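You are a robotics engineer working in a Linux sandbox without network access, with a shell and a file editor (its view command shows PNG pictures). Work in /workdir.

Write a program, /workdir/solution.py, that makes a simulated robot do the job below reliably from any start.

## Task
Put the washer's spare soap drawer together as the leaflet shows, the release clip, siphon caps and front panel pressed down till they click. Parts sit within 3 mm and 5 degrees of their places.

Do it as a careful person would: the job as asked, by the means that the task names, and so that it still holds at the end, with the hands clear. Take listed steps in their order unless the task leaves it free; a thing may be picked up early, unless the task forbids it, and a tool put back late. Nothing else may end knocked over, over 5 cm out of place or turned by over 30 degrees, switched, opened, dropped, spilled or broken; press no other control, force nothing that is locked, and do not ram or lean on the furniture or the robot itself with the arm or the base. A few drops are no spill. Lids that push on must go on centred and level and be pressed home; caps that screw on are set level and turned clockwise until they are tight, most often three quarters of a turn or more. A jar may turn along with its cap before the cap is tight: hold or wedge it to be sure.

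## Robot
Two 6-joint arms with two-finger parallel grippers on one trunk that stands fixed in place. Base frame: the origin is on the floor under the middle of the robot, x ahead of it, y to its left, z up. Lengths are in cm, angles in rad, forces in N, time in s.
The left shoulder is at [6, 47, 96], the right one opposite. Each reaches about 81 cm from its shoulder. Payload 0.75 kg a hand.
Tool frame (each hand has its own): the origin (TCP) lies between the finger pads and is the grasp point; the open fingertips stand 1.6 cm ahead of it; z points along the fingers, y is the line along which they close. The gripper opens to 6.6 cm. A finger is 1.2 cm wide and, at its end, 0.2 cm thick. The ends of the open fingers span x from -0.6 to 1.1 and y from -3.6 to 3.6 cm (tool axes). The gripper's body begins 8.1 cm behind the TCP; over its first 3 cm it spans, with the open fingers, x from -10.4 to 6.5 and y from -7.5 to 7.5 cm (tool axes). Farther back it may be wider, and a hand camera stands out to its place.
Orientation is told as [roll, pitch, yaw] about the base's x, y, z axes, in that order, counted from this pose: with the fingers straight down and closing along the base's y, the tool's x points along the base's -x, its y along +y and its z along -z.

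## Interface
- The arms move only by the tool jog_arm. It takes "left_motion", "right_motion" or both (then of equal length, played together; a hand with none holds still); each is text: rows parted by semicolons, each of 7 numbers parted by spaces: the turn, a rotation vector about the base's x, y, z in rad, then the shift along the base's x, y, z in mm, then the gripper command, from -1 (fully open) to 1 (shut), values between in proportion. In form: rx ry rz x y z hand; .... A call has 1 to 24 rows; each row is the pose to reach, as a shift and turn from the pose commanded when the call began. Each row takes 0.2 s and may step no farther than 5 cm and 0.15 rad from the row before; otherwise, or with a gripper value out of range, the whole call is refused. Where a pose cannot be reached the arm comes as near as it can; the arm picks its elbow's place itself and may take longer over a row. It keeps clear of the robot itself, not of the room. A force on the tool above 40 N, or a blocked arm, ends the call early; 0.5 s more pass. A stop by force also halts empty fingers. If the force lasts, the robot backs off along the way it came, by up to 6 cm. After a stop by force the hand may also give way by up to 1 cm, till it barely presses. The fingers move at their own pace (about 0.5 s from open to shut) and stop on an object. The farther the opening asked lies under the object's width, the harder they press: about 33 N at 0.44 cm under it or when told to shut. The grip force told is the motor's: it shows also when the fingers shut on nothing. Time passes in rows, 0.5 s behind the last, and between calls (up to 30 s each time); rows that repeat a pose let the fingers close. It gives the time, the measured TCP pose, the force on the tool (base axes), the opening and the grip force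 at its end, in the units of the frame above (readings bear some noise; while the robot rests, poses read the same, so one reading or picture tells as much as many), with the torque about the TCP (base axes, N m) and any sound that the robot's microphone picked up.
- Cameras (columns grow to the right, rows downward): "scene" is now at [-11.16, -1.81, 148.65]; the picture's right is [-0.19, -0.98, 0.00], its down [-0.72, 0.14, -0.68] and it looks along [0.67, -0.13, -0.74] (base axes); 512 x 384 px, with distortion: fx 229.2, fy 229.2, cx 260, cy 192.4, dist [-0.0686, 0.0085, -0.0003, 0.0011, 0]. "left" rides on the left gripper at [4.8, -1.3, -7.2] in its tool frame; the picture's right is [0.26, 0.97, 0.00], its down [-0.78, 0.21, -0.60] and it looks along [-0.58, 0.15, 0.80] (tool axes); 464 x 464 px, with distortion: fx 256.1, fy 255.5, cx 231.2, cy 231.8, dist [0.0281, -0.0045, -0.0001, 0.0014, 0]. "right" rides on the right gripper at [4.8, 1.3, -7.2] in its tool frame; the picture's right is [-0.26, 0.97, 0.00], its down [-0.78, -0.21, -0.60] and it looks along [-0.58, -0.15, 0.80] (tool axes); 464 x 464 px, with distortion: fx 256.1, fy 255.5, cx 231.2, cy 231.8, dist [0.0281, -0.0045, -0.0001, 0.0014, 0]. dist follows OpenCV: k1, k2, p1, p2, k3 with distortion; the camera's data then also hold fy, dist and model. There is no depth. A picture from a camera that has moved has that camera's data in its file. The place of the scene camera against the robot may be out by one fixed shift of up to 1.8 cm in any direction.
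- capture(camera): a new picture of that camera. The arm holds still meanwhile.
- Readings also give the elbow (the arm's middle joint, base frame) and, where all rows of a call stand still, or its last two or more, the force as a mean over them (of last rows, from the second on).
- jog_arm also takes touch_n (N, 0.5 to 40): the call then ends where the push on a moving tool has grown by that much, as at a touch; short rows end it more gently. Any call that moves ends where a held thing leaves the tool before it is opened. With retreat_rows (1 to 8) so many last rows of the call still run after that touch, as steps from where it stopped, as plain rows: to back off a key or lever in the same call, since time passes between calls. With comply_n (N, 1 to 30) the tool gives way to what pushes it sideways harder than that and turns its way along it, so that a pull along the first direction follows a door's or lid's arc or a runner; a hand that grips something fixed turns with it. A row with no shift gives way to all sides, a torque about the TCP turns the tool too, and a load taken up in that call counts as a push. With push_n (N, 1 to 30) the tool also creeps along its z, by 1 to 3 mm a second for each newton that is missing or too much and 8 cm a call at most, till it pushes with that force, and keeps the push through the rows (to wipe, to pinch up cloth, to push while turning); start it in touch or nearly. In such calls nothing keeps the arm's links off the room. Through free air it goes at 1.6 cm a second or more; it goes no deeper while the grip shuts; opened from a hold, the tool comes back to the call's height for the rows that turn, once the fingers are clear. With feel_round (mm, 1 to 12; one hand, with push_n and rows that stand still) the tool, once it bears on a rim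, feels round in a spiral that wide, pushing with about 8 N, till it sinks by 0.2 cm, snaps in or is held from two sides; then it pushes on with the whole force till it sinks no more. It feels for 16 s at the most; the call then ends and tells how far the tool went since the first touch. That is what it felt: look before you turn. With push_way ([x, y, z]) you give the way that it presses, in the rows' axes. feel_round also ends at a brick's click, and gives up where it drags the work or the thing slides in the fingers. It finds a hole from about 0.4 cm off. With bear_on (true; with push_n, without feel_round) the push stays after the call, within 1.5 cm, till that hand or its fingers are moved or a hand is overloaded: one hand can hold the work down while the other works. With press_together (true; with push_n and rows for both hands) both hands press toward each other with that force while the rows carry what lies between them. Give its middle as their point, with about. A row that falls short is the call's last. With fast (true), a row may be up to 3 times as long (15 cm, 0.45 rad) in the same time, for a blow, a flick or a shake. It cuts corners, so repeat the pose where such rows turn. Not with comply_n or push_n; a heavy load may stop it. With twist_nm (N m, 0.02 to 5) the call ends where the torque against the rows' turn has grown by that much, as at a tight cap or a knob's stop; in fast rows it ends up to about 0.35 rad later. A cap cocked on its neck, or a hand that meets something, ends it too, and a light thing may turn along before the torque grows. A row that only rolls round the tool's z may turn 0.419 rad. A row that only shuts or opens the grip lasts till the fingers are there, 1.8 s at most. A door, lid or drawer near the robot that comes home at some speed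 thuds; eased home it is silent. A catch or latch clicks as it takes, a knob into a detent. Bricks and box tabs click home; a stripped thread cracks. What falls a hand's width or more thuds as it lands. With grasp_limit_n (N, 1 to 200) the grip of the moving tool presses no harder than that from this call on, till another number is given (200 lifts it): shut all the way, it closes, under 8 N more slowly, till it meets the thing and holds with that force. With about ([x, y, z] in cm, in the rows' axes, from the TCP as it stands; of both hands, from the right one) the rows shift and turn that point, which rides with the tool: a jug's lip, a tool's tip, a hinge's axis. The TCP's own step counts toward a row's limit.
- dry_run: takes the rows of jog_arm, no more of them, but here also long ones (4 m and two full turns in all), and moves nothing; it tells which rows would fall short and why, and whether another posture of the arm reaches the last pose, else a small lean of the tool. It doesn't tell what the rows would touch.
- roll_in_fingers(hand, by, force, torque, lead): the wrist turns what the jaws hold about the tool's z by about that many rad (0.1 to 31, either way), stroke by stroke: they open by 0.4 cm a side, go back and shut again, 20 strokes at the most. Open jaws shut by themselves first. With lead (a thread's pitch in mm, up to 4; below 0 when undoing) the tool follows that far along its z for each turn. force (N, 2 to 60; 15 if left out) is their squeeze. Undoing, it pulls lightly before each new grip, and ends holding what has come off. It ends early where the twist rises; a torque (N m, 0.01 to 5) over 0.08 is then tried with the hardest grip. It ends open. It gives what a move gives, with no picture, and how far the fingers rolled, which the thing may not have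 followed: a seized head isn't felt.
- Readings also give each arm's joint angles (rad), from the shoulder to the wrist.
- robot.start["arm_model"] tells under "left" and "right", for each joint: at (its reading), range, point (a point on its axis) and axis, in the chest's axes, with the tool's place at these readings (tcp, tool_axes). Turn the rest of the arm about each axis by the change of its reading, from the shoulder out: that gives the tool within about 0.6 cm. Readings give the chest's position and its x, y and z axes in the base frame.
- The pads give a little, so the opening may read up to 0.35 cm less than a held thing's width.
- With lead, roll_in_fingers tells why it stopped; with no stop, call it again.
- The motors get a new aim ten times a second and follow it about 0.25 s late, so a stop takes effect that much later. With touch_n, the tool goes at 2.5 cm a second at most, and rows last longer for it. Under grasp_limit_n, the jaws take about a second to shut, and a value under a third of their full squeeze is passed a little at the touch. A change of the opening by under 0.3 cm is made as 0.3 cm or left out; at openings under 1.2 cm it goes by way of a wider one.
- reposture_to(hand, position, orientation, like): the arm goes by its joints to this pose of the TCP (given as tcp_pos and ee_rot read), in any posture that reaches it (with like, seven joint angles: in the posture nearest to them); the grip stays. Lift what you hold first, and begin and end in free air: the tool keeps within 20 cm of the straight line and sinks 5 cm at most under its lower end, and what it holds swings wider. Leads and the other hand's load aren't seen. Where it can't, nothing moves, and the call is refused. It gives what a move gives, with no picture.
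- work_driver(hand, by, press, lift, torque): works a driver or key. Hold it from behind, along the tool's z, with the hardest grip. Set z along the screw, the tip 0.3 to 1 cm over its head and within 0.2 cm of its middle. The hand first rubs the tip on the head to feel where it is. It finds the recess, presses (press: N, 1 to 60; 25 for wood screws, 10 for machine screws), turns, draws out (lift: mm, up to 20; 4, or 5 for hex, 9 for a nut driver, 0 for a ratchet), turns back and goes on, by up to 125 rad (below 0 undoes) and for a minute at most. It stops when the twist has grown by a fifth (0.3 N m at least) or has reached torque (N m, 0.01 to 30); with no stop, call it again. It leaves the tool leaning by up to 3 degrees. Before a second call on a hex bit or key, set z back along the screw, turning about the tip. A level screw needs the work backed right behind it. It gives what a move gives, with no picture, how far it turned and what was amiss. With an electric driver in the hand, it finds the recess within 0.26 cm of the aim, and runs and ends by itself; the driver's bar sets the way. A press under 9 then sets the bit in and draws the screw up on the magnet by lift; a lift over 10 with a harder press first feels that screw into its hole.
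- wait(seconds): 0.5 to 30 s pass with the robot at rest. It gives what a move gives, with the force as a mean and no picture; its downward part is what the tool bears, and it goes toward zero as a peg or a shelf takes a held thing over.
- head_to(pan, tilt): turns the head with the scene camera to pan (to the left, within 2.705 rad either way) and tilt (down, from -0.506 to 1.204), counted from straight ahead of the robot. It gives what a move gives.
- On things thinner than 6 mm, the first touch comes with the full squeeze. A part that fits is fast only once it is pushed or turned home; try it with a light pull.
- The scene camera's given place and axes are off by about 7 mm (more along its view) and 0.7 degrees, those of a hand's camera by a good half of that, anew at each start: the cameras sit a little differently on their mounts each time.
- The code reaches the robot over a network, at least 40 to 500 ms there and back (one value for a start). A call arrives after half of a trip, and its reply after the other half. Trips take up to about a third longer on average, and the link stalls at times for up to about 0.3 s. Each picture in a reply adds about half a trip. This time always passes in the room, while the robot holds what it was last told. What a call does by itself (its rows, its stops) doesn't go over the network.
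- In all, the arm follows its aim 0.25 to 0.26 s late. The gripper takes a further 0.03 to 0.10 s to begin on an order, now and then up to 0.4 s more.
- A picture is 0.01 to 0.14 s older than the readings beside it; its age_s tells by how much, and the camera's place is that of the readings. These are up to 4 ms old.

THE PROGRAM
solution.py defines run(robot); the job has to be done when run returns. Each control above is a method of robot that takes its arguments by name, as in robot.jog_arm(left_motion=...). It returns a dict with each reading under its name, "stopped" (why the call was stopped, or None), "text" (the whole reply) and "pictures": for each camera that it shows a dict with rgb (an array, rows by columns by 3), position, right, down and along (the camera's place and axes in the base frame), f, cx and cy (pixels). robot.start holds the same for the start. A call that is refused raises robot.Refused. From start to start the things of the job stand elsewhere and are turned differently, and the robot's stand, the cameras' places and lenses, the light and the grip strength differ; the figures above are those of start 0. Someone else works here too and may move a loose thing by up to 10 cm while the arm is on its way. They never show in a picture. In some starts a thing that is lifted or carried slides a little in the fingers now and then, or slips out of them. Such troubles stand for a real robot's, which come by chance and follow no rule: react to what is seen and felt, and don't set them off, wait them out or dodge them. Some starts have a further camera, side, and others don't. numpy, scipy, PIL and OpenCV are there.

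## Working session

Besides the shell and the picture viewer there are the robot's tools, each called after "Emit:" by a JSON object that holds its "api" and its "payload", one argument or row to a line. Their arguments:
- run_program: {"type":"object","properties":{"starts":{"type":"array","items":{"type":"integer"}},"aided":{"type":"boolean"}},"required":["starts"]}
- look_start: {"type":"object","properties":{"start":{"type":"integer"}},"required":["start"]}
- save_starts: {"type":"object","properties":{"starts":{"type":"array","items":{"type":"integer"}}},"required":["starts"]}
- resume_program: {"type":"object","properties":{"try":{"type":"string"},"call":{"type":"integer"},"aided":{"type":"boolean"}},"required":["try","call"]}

Start 0 reads:
time_s: 0.0
left_tcp_pos: [33.75, 10.14, 97.48]
left_ee_rot: [0.014, 0.009, -0.006]
left_ft_force: [1.0, -0.7, 0.4]
left_ft_torque: [0.0, 0.04, 0.02]
left_width: 6.6
left_grasp_force: 0.0
left_joint angles: [0.925, 0.384, 0.0, 1.326, 0.0, 1.449, 0.92]
left_elbow: [16.09, 33.59, 121.62]
right_tcp_pos: [39.87, -26.04, 102.41]
right_ee_rot: [-0.008, 0.012, 0.003]
right_ft_force: [-1.1, -0.1, -0.6]
right_ft_torque: [0.01, -0.02, -0.02]
right_width: 6.6
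right_grasp_force: 0.0
right_joint angles: [0.555, 0.145, 0.0, 1.508, 0.0, 1.504, 0.55]
right_elbow: [14.7, -41.59, 124.8]
chest position: [-0.01, 0.01, 95.99]
chest axes: [[1.0, 0.0, 0.0], [0.0, 1.0, 0.0], [0.0, 0.0, 1.0]]
head pan, tilt: [-0.187, 0.826]
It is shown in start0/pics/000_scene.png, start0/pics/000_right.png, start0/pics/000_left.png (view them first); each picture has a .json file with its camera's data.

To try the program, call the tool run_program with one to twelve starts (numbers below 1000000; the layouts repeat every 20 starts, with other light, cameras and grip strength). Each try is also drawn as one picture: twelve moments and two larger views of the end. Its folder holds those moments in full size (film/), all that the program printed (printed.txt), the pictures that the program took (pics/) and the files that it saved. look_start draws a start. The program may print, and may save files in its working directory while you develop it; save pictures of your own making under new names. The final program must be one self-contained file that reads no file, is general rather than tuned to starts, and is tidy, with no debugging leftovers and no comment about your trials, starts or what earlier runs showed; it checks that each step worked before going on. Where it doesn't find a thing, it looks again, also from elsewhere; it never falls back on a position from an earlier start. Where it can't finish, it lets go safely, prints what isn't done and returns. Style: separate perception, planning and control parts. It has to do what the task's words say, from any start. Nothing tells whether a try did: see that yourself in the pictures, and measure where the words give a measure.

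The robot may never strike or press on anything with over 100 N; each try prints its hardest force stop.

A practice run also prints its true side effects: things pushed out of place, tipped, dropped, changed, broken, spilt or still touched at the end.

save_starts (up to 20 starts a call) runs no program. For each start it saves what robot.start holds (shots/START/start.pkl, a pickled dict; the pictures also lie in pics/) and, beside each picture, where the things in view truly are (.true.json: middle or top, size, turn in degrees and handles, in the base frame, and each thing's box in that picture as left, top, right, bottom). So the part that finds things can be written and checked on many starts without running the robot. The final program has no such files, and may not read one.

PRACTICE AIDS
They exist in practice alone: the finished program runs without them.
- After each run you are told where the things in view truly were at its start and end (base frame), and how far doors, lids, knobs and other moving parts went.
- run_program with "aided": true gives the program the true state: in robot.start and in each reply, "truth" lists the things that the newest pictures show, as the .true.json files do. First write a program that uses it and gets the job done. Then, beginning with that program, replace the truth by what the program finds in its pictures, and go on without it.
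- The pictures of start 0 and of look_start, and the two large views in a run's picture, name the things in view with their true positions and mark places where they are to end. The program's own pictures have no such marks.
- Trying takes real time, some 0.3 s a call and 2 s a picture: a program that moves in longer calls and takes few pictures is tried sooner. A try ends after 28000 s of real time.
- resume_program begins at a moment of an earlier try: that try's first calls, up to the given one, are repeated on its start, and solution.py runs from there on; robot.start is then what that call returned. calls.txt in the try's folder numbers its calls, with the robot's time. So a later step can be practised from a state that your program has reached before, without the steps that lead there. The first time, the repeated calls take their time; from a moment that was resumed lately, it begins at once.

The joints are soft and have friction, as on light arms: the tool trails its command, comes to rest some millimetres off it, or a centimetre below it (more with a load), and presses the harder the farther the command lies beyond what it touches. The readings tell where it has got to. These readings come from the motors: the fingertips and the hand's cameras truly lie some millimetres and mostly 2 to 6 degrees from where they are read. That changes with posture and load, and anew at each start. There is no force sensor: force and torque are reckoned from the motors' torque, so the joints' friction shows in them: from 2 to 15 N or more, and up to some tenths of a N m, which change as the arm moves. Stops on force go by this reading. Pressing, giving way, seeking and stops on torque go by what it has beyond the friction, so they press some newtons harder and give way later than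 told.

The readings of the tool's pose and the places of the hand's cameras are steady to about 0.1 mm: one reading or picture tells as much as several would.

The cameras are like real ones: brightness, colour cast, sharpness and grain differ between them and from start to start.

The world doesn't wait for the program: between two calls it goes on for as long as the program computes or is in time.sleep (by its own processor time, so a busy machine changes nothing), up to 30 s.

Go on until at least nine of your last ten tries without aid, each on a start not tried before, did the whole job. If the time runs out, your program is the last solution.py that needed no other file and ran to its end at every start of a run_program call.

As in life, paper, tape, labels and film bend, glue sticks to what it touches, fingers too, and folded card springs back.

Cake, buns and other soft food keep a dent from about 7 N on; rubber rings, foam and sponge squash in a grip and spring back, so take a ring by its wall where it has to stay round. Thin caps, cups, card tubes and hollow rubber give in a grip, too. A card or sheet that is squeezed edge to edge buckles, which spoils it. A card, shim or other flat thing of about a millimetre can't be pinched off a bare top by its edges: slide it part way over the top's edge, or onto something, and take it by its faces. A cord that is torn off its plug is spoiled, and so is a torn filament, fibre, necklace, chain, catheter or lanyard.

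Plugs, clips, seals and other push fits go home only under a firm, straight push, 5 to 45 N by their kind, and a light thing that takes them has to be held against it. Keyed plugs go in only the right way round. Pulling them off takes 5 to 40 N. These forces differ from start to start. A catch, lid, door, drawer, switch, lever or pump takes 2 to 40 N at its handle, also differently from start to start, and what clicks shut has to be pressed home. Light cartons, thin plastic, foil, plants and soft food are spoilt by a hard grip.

```bash
cd /workdir; ls -laR . | head -50; cat start0/pics/*.json; nproc; free -g; python3 -c "import sys, numpy, scipy, cv2, PIL; print(sys.version, numpy.__version__, scipy.__version__, cv2.__version__, PIL.__version__)"
```

```text
.:
total 16
drwxr-xr-x  4 agent agent 4096 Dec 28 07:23 .
drwxr-xr-x 22 root  root  4096 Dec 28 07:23 ..
drwxr-xr-x  2 agent agent 4096 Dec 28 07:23 pics
drwxr-xr-x  3 agent agent 4096 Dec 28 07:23 start0

./pics:
total 8
drwxr-xr-x 2 agent agent 4096 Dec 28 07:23 .
drwxr-xr-x 4 agent agent 4096 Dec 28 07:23 ..

./start0:
total 12
drwxr-xr-x 3 agent agent 4096 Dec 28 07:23 .
drwxr-xr-x 4 agent agent 4096 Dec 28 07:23 ..
drwxr-xr-x 2 agent agent 4096 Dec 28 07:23 pics

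./start0/pics:
total 996
drwxr-xr-x 2 agent agent   4096 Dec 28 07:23 .
drwxr-xr-x 3 agent agent   4096 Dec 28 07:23 ..
-rw-r--r-- 1 agent agent    273 Jan  1  1970 000_left.json
-rw-r--r-- 1 agent agent 314558 Jan  1  1970 000_left.png
-rw-r--r-- 1 agent agent    277 Jan  1  1970 000_right.json
-rw-r--r-- 1 agent agent 340252 Jan  1  1970 000_right.png
-rw-r--r-- 1 agent agent    275 Jan  1  1970 000_scene.json
-rw-r--r-- 1 agent agent 339160 Jan  1  1970 000_scene.png
{"position": [29.05, 8.71, 104.82], "right": [-0.2507, 0.9679, 0.0141], "down": [0.7815, 0.1937, 0.593], "along": [0.5713, 0.1597, -0.8051], "f": 256.1, "cx": 231.2, "cy": 231.8, "fy": 255.5, "dist": [0.0281, -0.0045, -0.0001, 0.0014, 0], "model": "radial", "age_s": 0.049}{"position": [35.08, -24.72, 109.79], "right": [0.2529, 0.9674, -0.0129], "down": [0.7838, -0.1971, 0.5889], "along": [0.5671, -0.1592, -0.808], "f": 256.1, "cx": 231.2, "cy": 231.8, "fy": 255.5, "dist": [0.0281, -0.0045, -0.0001, 0.0014, 0], "model": "radial", "age_s": 0.031}{"position": [-11.16, -1.81, 148.65], "right": [-0.1864, -0.9825, 0.0], "down": [-0.7222, 0.137, -0.6779], "along": [0.6661, -0.1264, -0.7351], "f": 229.2, "cx": 260.0, "cy": 192.4, "fy": 229.2, "dist": [-0.0686, 0.0085, -0.0003, 0.0011, 0], "model": "radial", "age_s": 0.03}2
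               total        used        free      shared  buff/cache   available
Mem:               3           0           3           0           0           3
Swap:              0           0           0
3.13.15 (main, Aug  5 2026, 12:25:43) [GCC 15.3.0] 2.3.5 1.16.1 4.12.0 12.3.0
```

View /workdir/start0/pics/000_scene.png

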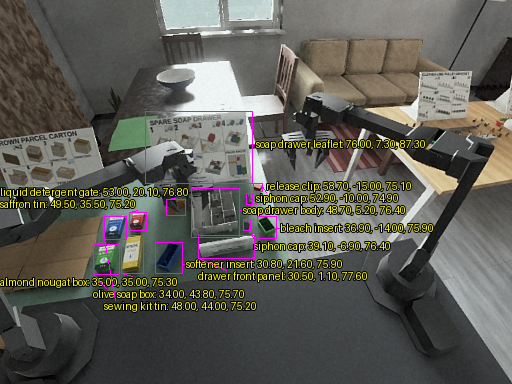

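View /workdir/start0/pics/000_right.png

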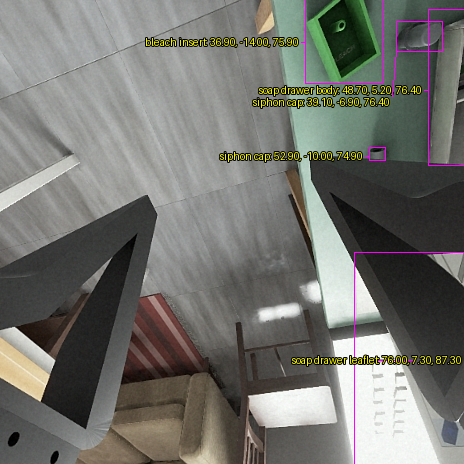

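View /workdir/start0/pics/000_left.png

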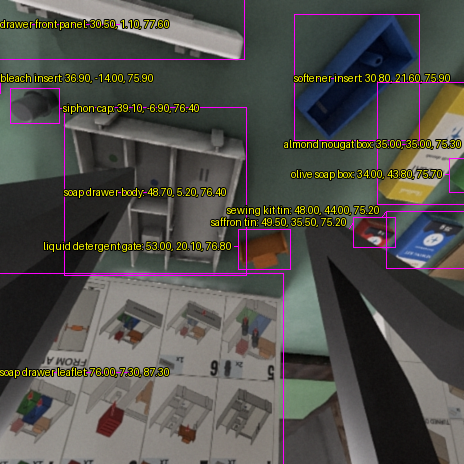

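Emit:
{"api": "save_starts", "payload": {
  "starts": [0,1,2,3,4,5,6,7,8,9,10,11,12,13,14,15,16,17,18,19]
}}

```text
shots/0: start.pkl, pics/000_scene.true.json, pics/000_right.true.json, pics/000_left.true.json
shots/1: start.pkl, pics/000_scene.true.json, pics/000_right.true.json, pics/000_left.true.json, pics/000_side.true.json
shots/2: start.pkl, pics/000_scene.true.json, pics/000_right.true.json, pics/000_left.true.json, pics/000_side.true.json
shots/3: start.pkl, pics/000_scene.true.json, pics/000_right.true.json, pics/000_left.true.json, pics/000_side.true.json
shots/4: start.pkl, pics/000_scene.true.json, pics/000_right.true.json, pics/000_left.true.json, pics/000_side.true.json
shots/5: start.pkl, pics/000_scene.true.json, pics/000_right.true.json, pics/000_left.true.json, pics/000_side.true.json
shots/6: start.pkl, pics/000_scene.true.json, pics/000_right.true.json, pics/000_left.true.json, pics/000_side.true.json
shots/7: start.pkl, pics/000_scene.true.json, pics/000_right.true.json, pics/000_left.true.json
shots/8: start.pkl, pics/000_scene.true.json, pics/000_right.true.json, pics/000_left.true.json
shots/9: start.pkl, pics/000_scene.true.json, pics/000_right.true.json, pics/000_left.true.json, pics/000_side.true.json
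shots/10: start.pkl, pics/000_scene.true.json, pics/000_right.true.json, pics/000_left.true.json, pics/000_side.true.json
shots/11: start.pkl, pics/000_scene.true.json, pics/000_right.true.json, pics/000_left.true.json, pics/000_side.true.json
shots/12: start.pkl, pics/000_scene.true.json, pics/000_right.true.json, pics/000_left.true.json, pics/000_side.true.json
shots/13: start.pkl, pics/000_scene.true.json, pics/000_right.true.json, pics/000_left.true.json, pics/000_side.true.json
shots/14: start.pkl, pics/000_scene.true.json, pics/000_right.true.json, pics/000_left.true.json, pics/000_side.true.json
shots/15: start.pkl, pics/000_scene.true.json, pics/000_right.true.json, pics/000_left.true.json, pics/000_side.true.json
shots/16: start.pkl, pics/000_scene.true.json, pics/000_right.true.json, pics/000_left.true.json, pics/000_side.true.json
shots/17: start.pkl, pics/000_scene.true.json, pics/000_right.true.json, pics/000_left.true.json, pics/000_side.true.json
shots/18: start.pkl, pics/000_scene.true.json, pics/000_right.true.json, pics/000_left.true.json, pics/000_side.true.json
shots/19: start.pkl, pics/000_scene.true.json, pics/000_right.true.json, pics/000_left.true.json, pics/000_side.true.json
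```

Emit:
{"api": "look_start", "payload": {
  "start": 1
}}

```text
time_s: 0.0
left_tcp_pos: [37.37, 18.55, 99.75]
left_ee_rot: [0.012, 0.012, -0.004]
left_ft_force: [-0.4, 0.3, 0.0]
left_ft_torque: [-0.01, -0.04, 0.0]
left_width: 6.6
left_grasp_force: 0.1
left_joint angles: [0.737, 0.241, 0.0, 1.463, 0.0, 1.454, 0.733]
left_elbow: [15.58, 38.3, 123.7]
right_tcp_pos: [32.54, -13.65, 102.37]
right_ee_rot: [-0.012, 0.009, 0.004]
right_ft_force: [0.3, -0.1, -1.1]
right_ft_torque: [0.03, -0.01, 0.03]
right_width: 6.6
right_grasp_force: 0.1
right_joint angles: [0.899, 0.241, 0.0, 1.375, 0.0, 1.541, 0.894]
right_elbow: [14.09, -36.91, 123.71]
chest position: [-0.02, 0.01, 96.02]
chest axes: [[1.0, 0.0, 0.0], [0.0, 1.0, 0.0], [0.0, 0.0, 1.0]]
pictures: runs/002_start1/pics/000_scene.png, runs/002_start1/pics/000_right.png, runs/002_start1/pics/000_left.png, runs/002_start1/pics/000_side.png
```

```bash
cd /workdir; ls -R shots/0 runs; cat shots/0/pics/000_scene.true.json; python3 -c "
import pickle
s=pickle.load(open('shots/0/start.pkl','rb'))
for k,v in s.items():
    if k=='pictures':
        for c,p in v.items(): print(c,{a:(b.shape if a=='rgb' else b) for a,b in p.items()})
    else: print(k,repr(v))
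"
```

```text
runs:
002_start1

runs/002_start1:
pics

runs/002_start1/pics:
000_left.json
000_left.png
000_right.json
000_right.png
000_scene.json
000_scene.png
000_side.json
000_side.png

shots/0:
pics
start.pkl

shots/0/pics:
000_left.json
000_left.png
000_left.true.json
000_right.json
000_right.png
000_right.true.json
000_scene.json
000_scene.png
000_scene.true.json
{"time_s": 0.0, "things": [{"name": "soap drawer body", "centre": [48.7, 5.2, 76.4], "size": [17.0, 20.7, 4.8], "yaw": -88.0, "tilt": 0, "foot_top_z": [74.0, 78.8], "box": [191, 188, 239, 237]}, {"name": "softener insert", "centre": [30.8, 21.6, 75.9], "size": [4.3, 9.0, 3.8], "yaw": 63.0, "tilt": 0, "foot_top_z": [74.0, 77.8], "box": [155, 242, 182, 273]}, {"name": "bleach insert", "centre": [36.9, -14.0, 75.9], "size": [4.3, 6.6, 3.8], "yaw": 108.0, "tilt": 0, "foot_top_z": [74.0, 77.8], "box": [257, 216, 276, 238]}, {"name": "liquid detergent gate", "centre": [53.0, 20.1, 76.8], "size": [6.9, 1.6, 5.6], "yaw": 124.0, "tilt": 0, "foot_top_z": [74.0, 79.6], "box": [166, 199, 185, 215]}, {"name": "siphon cap", "centre": [39.1, -6.9, 76.4], "size": [1.8, 1.8, 4.8], "yaw": -20.0, "tilt": 0, "foot_top_z": [74.0, 78.8], "box": [243, 219, 250, 230]}, {"name": "siphon cap", "centre": [52.9, -10.0, 74.9], "size": [1.8, 1.8, 4.8], "yaw": 0.0, "tilt": 90, "foot_top_z": [74.0, 75.8], "box": [246, 193, 252, 204]}, {"name": "release clip", "centre": [58.7, -15.0, 75.1], "size": [2.4, 3.2, 2.2], "yaw": -35.0, "tilt": 0, "foot_top_z": [74.0, 76.2], "box": [253, 183, 262, 191]}, {"name": "drawer front panel", "centre": [30.5, 1.1, 77.6], "size": [19.0, 2.4, 7.2], "yaw": -89.0, "tilt": 0, "foot_top_z": [74.0, 81.2], "box": [198, 235, 254, 258]}, {"name": "almond nougat box", "centre": [35.0, 35.0, 75.3], "size": [5.0, 12.5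, 2.6], "yaw": -88.0, "tilt": 0, "foot_top_z": [74.0, 76.6], "box": [121, 235, 143, 273]}, {"name": "saffron tin", "centre": [49.5, 35.5, 75.2], "size": [4.6, 6.6, 2.4], "yaw": -95.0, "tilt": 0, "foot_top_z": [74.0, 76.4], "box": [129, 212, 146, 230]}, {"name": "olive soap box", "centre": [34.0, 43.8, 75.7], "size": [5.4, 8.5, 3.4], "yaw": -88.0, "tilt": 0, "foot_top_z": [74.0, 77.4], "box": [93, 244, 119, 274]}, {"name": "sewing kit tin", "centre": [48.0, 44.0, 75.2], "size": [5.6, 9.2, 2.4], "yaw": -92.0, "tilt": 0, "foot_top_z": [74.0, 76.4], "box": [104, 216, 126, 239]}, {"name": "soap drawer leaflet", "centre": [76.0, 7.3, 87.3], "size": [42.0, 19.3, 26.5], "yaw": -92.0, "tilt": 0, "foot_top_z": [74.0, 100.5], "box": [145, 111, 252, 183]}]}stopped None
text 'time_s: 0.0\nleft_tcp_pos: [33.75, 10.14, 97.48]\nleft_ee_rot: [0.014, 0.009, -0.006]\nleft_ft_force: [1.0, -0.7, 0.4]\nleft_ft_torque: [0.0, 0.04, 0.02]\nleft_width: 6.6\nleft_grasp_force: 0.0\nleft_joint angles: [0.925, 0.384, 0.0, 1.326, 0.0, 1.449, 0.92]\nleft_elbow: [16.09, 33.59, 121.62]\nright_tcp_pos: [39.87, -26.04, 102.41]\nright_ee_rot: [-0.008, 0.012, 0.003]\nright_ft_force: [-1.1, -0.1, -0.6]\nright_ft_torque: [0.01, -0.02, -0.02]\nright_width: 6.6\nright_grasp_force: 0.0\nright_joint angles: [0.555, 0.145, 0.0, 1.508, 0.0, 1.504, 0.55]\nright_elbow: [14.7, -41.59, 124.8]\nchest position: [-0.01, 0.01, 95.99]\nchest axes: [[1.0, 0.0, 0.0], [0.0, 1.0, 0.0], [0.0, 0.0, 1.0]]\nhead pan, tilt: [-0.187, 0.826]'
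time_s 0.0
left_tcp_pos [33.75, 10.14, 97.48]
left_ee_rot [0.014, 0.009, -0.006]
left_ft_force [1.0, -0.7, 0.4]
left_ft_torque [0.0, 0.04, 0.02]
left_width 6.6
left_grasp_force 0.0
left_joint angles [0.925, 0.384, 0.0, 1.326, 0.0, 1.449, 0.92]
left_elbow [16.09, 33.59, 121.62]
right_tcp_pos [39.87, -26.04, 102.41]
right_ee_rot [-0.008, 0.012, 0.003]
right_ft_force [-1.1, -0.1, -0.6]
right_ft_torque [0.01, -0.02, -0.02]
right_width 6.6
right_grasp_force 0.0
right_joint angles [0.555, 0.145, 0.0, 1.508, 0.0, 1.504, 0.55]
right_elbow [14.7, -41.59, 124.8]
chest position [-0.01, 0.01, 95.99]
chest axes [[1.0, 0.0, 0.0], [0.0, 1.0, 0.0], [0.0, 0.0, 1.0]]
head pan, tilt [-0.187, 0.826]
scene {'position': array([-11.16,  -1.81, 148.65]), 'right': array([-0.1864, -0.9825,  0.    ]), 'down': array([-0.7222,  0.137 , -0.6779]), 'along': array([ 0.6661, -0.1264, -0.7351]), 'f': 229.2, 'cx': 260.0, 'cy': 192.4, 'fy': 229.2, 'dist': array([-0.0686,  0.0085, -0.0003,  0.0011,  0.    ]), 'model': 'radial', 'age_s': 0.03, 'rgb': (384, 512, 3)}
right {'position': array([ 35.08, -24.72, 109.79]), 'right': array([ 0.2529,  0.9674, -0.0129]), 'down': array([ 0.7838, -0.1971,  0.5889]), 'along': array([ 0.5671, -0.1592, -0.808 ]), 'f': 256.1, 'cx': 231.2, 'cy': 231.8, 'fy': 255.5, 'dist': array([ 0.0281, -0.0045, -0.0001,  0.0014,  0.    ]), 'model': 'radial', 'age_s': 0.031, 'rgb': (464, 464, 3)}
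left {'position': array([ 29.05,   8.71, 104.82]), 'right': array([-0.2507,  0.9679,  0.0141]), 'down': array([0.7815, 0.1937, 0.593 ]), 'along': array([ 0.5713,  0.1597, -0.8051]), 'f': 256.1, 'cx': 231.2, 'cy': 231.8, 'fy': 255.5, 'dist': array([ 0.0281, -0.0045, -0.0001,  0.0014,  0.    ]), 'model': 'radial', 'age_s': 0.049, 'rgb': (464, 464, 3)}
arm_model {'left': {'at': [0.92555, 0.3831, 0.0, 1.32645, -0.00087, 1.4481, 0.91996], 'range': [[-3.05433, 3.05433], [-1.81514, 1.22173], [0.0, 0.0], [0.03491, 3.10669], [-3.05433, 3.05433], [-1.8326, 2.19911], [-3.05433, 3.05433]], 'point': [[6.0, 47.0, -4.81], [6.0, 47.0, 0.0], [6.0, 47.0, 0.0], [16.06, 33.63, 25.6], [27.98, 17.8, 22.83], [33.93, 9.89, 21.45], [33.84, 10.03, 10.98]], 'axis': [[0.0, 0.0, -1.0], [0.799, 0.6013, 0.0], [0.0, 0.0, 0.0], [0.799, 0.6013, 0.0], [-0.5955, 0.7913, 0.1383], [0.7991, 0.6012, 0.0008], [0.009, -0.0133, 0.9999]], 'slides': [False, False, False, False, False, False, False], 'tcp': [33.76, 10.15, 1.48], 'tool_axes': [[-1.0, 0.0049, 0.0082], [0.005, 0.9999, 0.0133], [-0.0082, 0.0133, -0.9999]]}, 'right': {'at': [0.55432, 0.14556, 0.0, 1.50709, -0.0007, 1.50535, 0.54978], 'range': [[-3.05433, 3.05433], [-1.81514, 1.22173], [0.0, 0.0], [0.03491, 3.10669], [-3.05433, 3.05433], [-1.8326, 2.19911], [-3.05433, 3.05433]], 'point': [[6.0, -47.0, -4.8], [6.0, -47.0, 0.0], [6.0, -47.0, 0.0], [14.71, -41.61, 28.82], [31.66, -31.12, 27.19], [40.13, -25.87, 26.37], [39.99, -25.97, 15.9]], 'axis': [[0.0, 0.0, 1.0], [-0.5263, 0.8503, 0.0], [0.0, 0.0, 0.0], [-0.5263, 0.8503, 0.0], [0.8474, 0.5246, -0.0817], [-0.5264, 0.8502, -0.0006], [-0.0135, -0.0091, -0.9999]], 'slides': [False, False, False, False, False, False, False], 'tcp': [39.87, -26.05, 6.4], 'tool_axes': [[-0.9999, -0.0036, 0.0128], [-0.0038, 1.0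, -0.0091], [-0.0127, -0.0091, -0.9999]]}}
```

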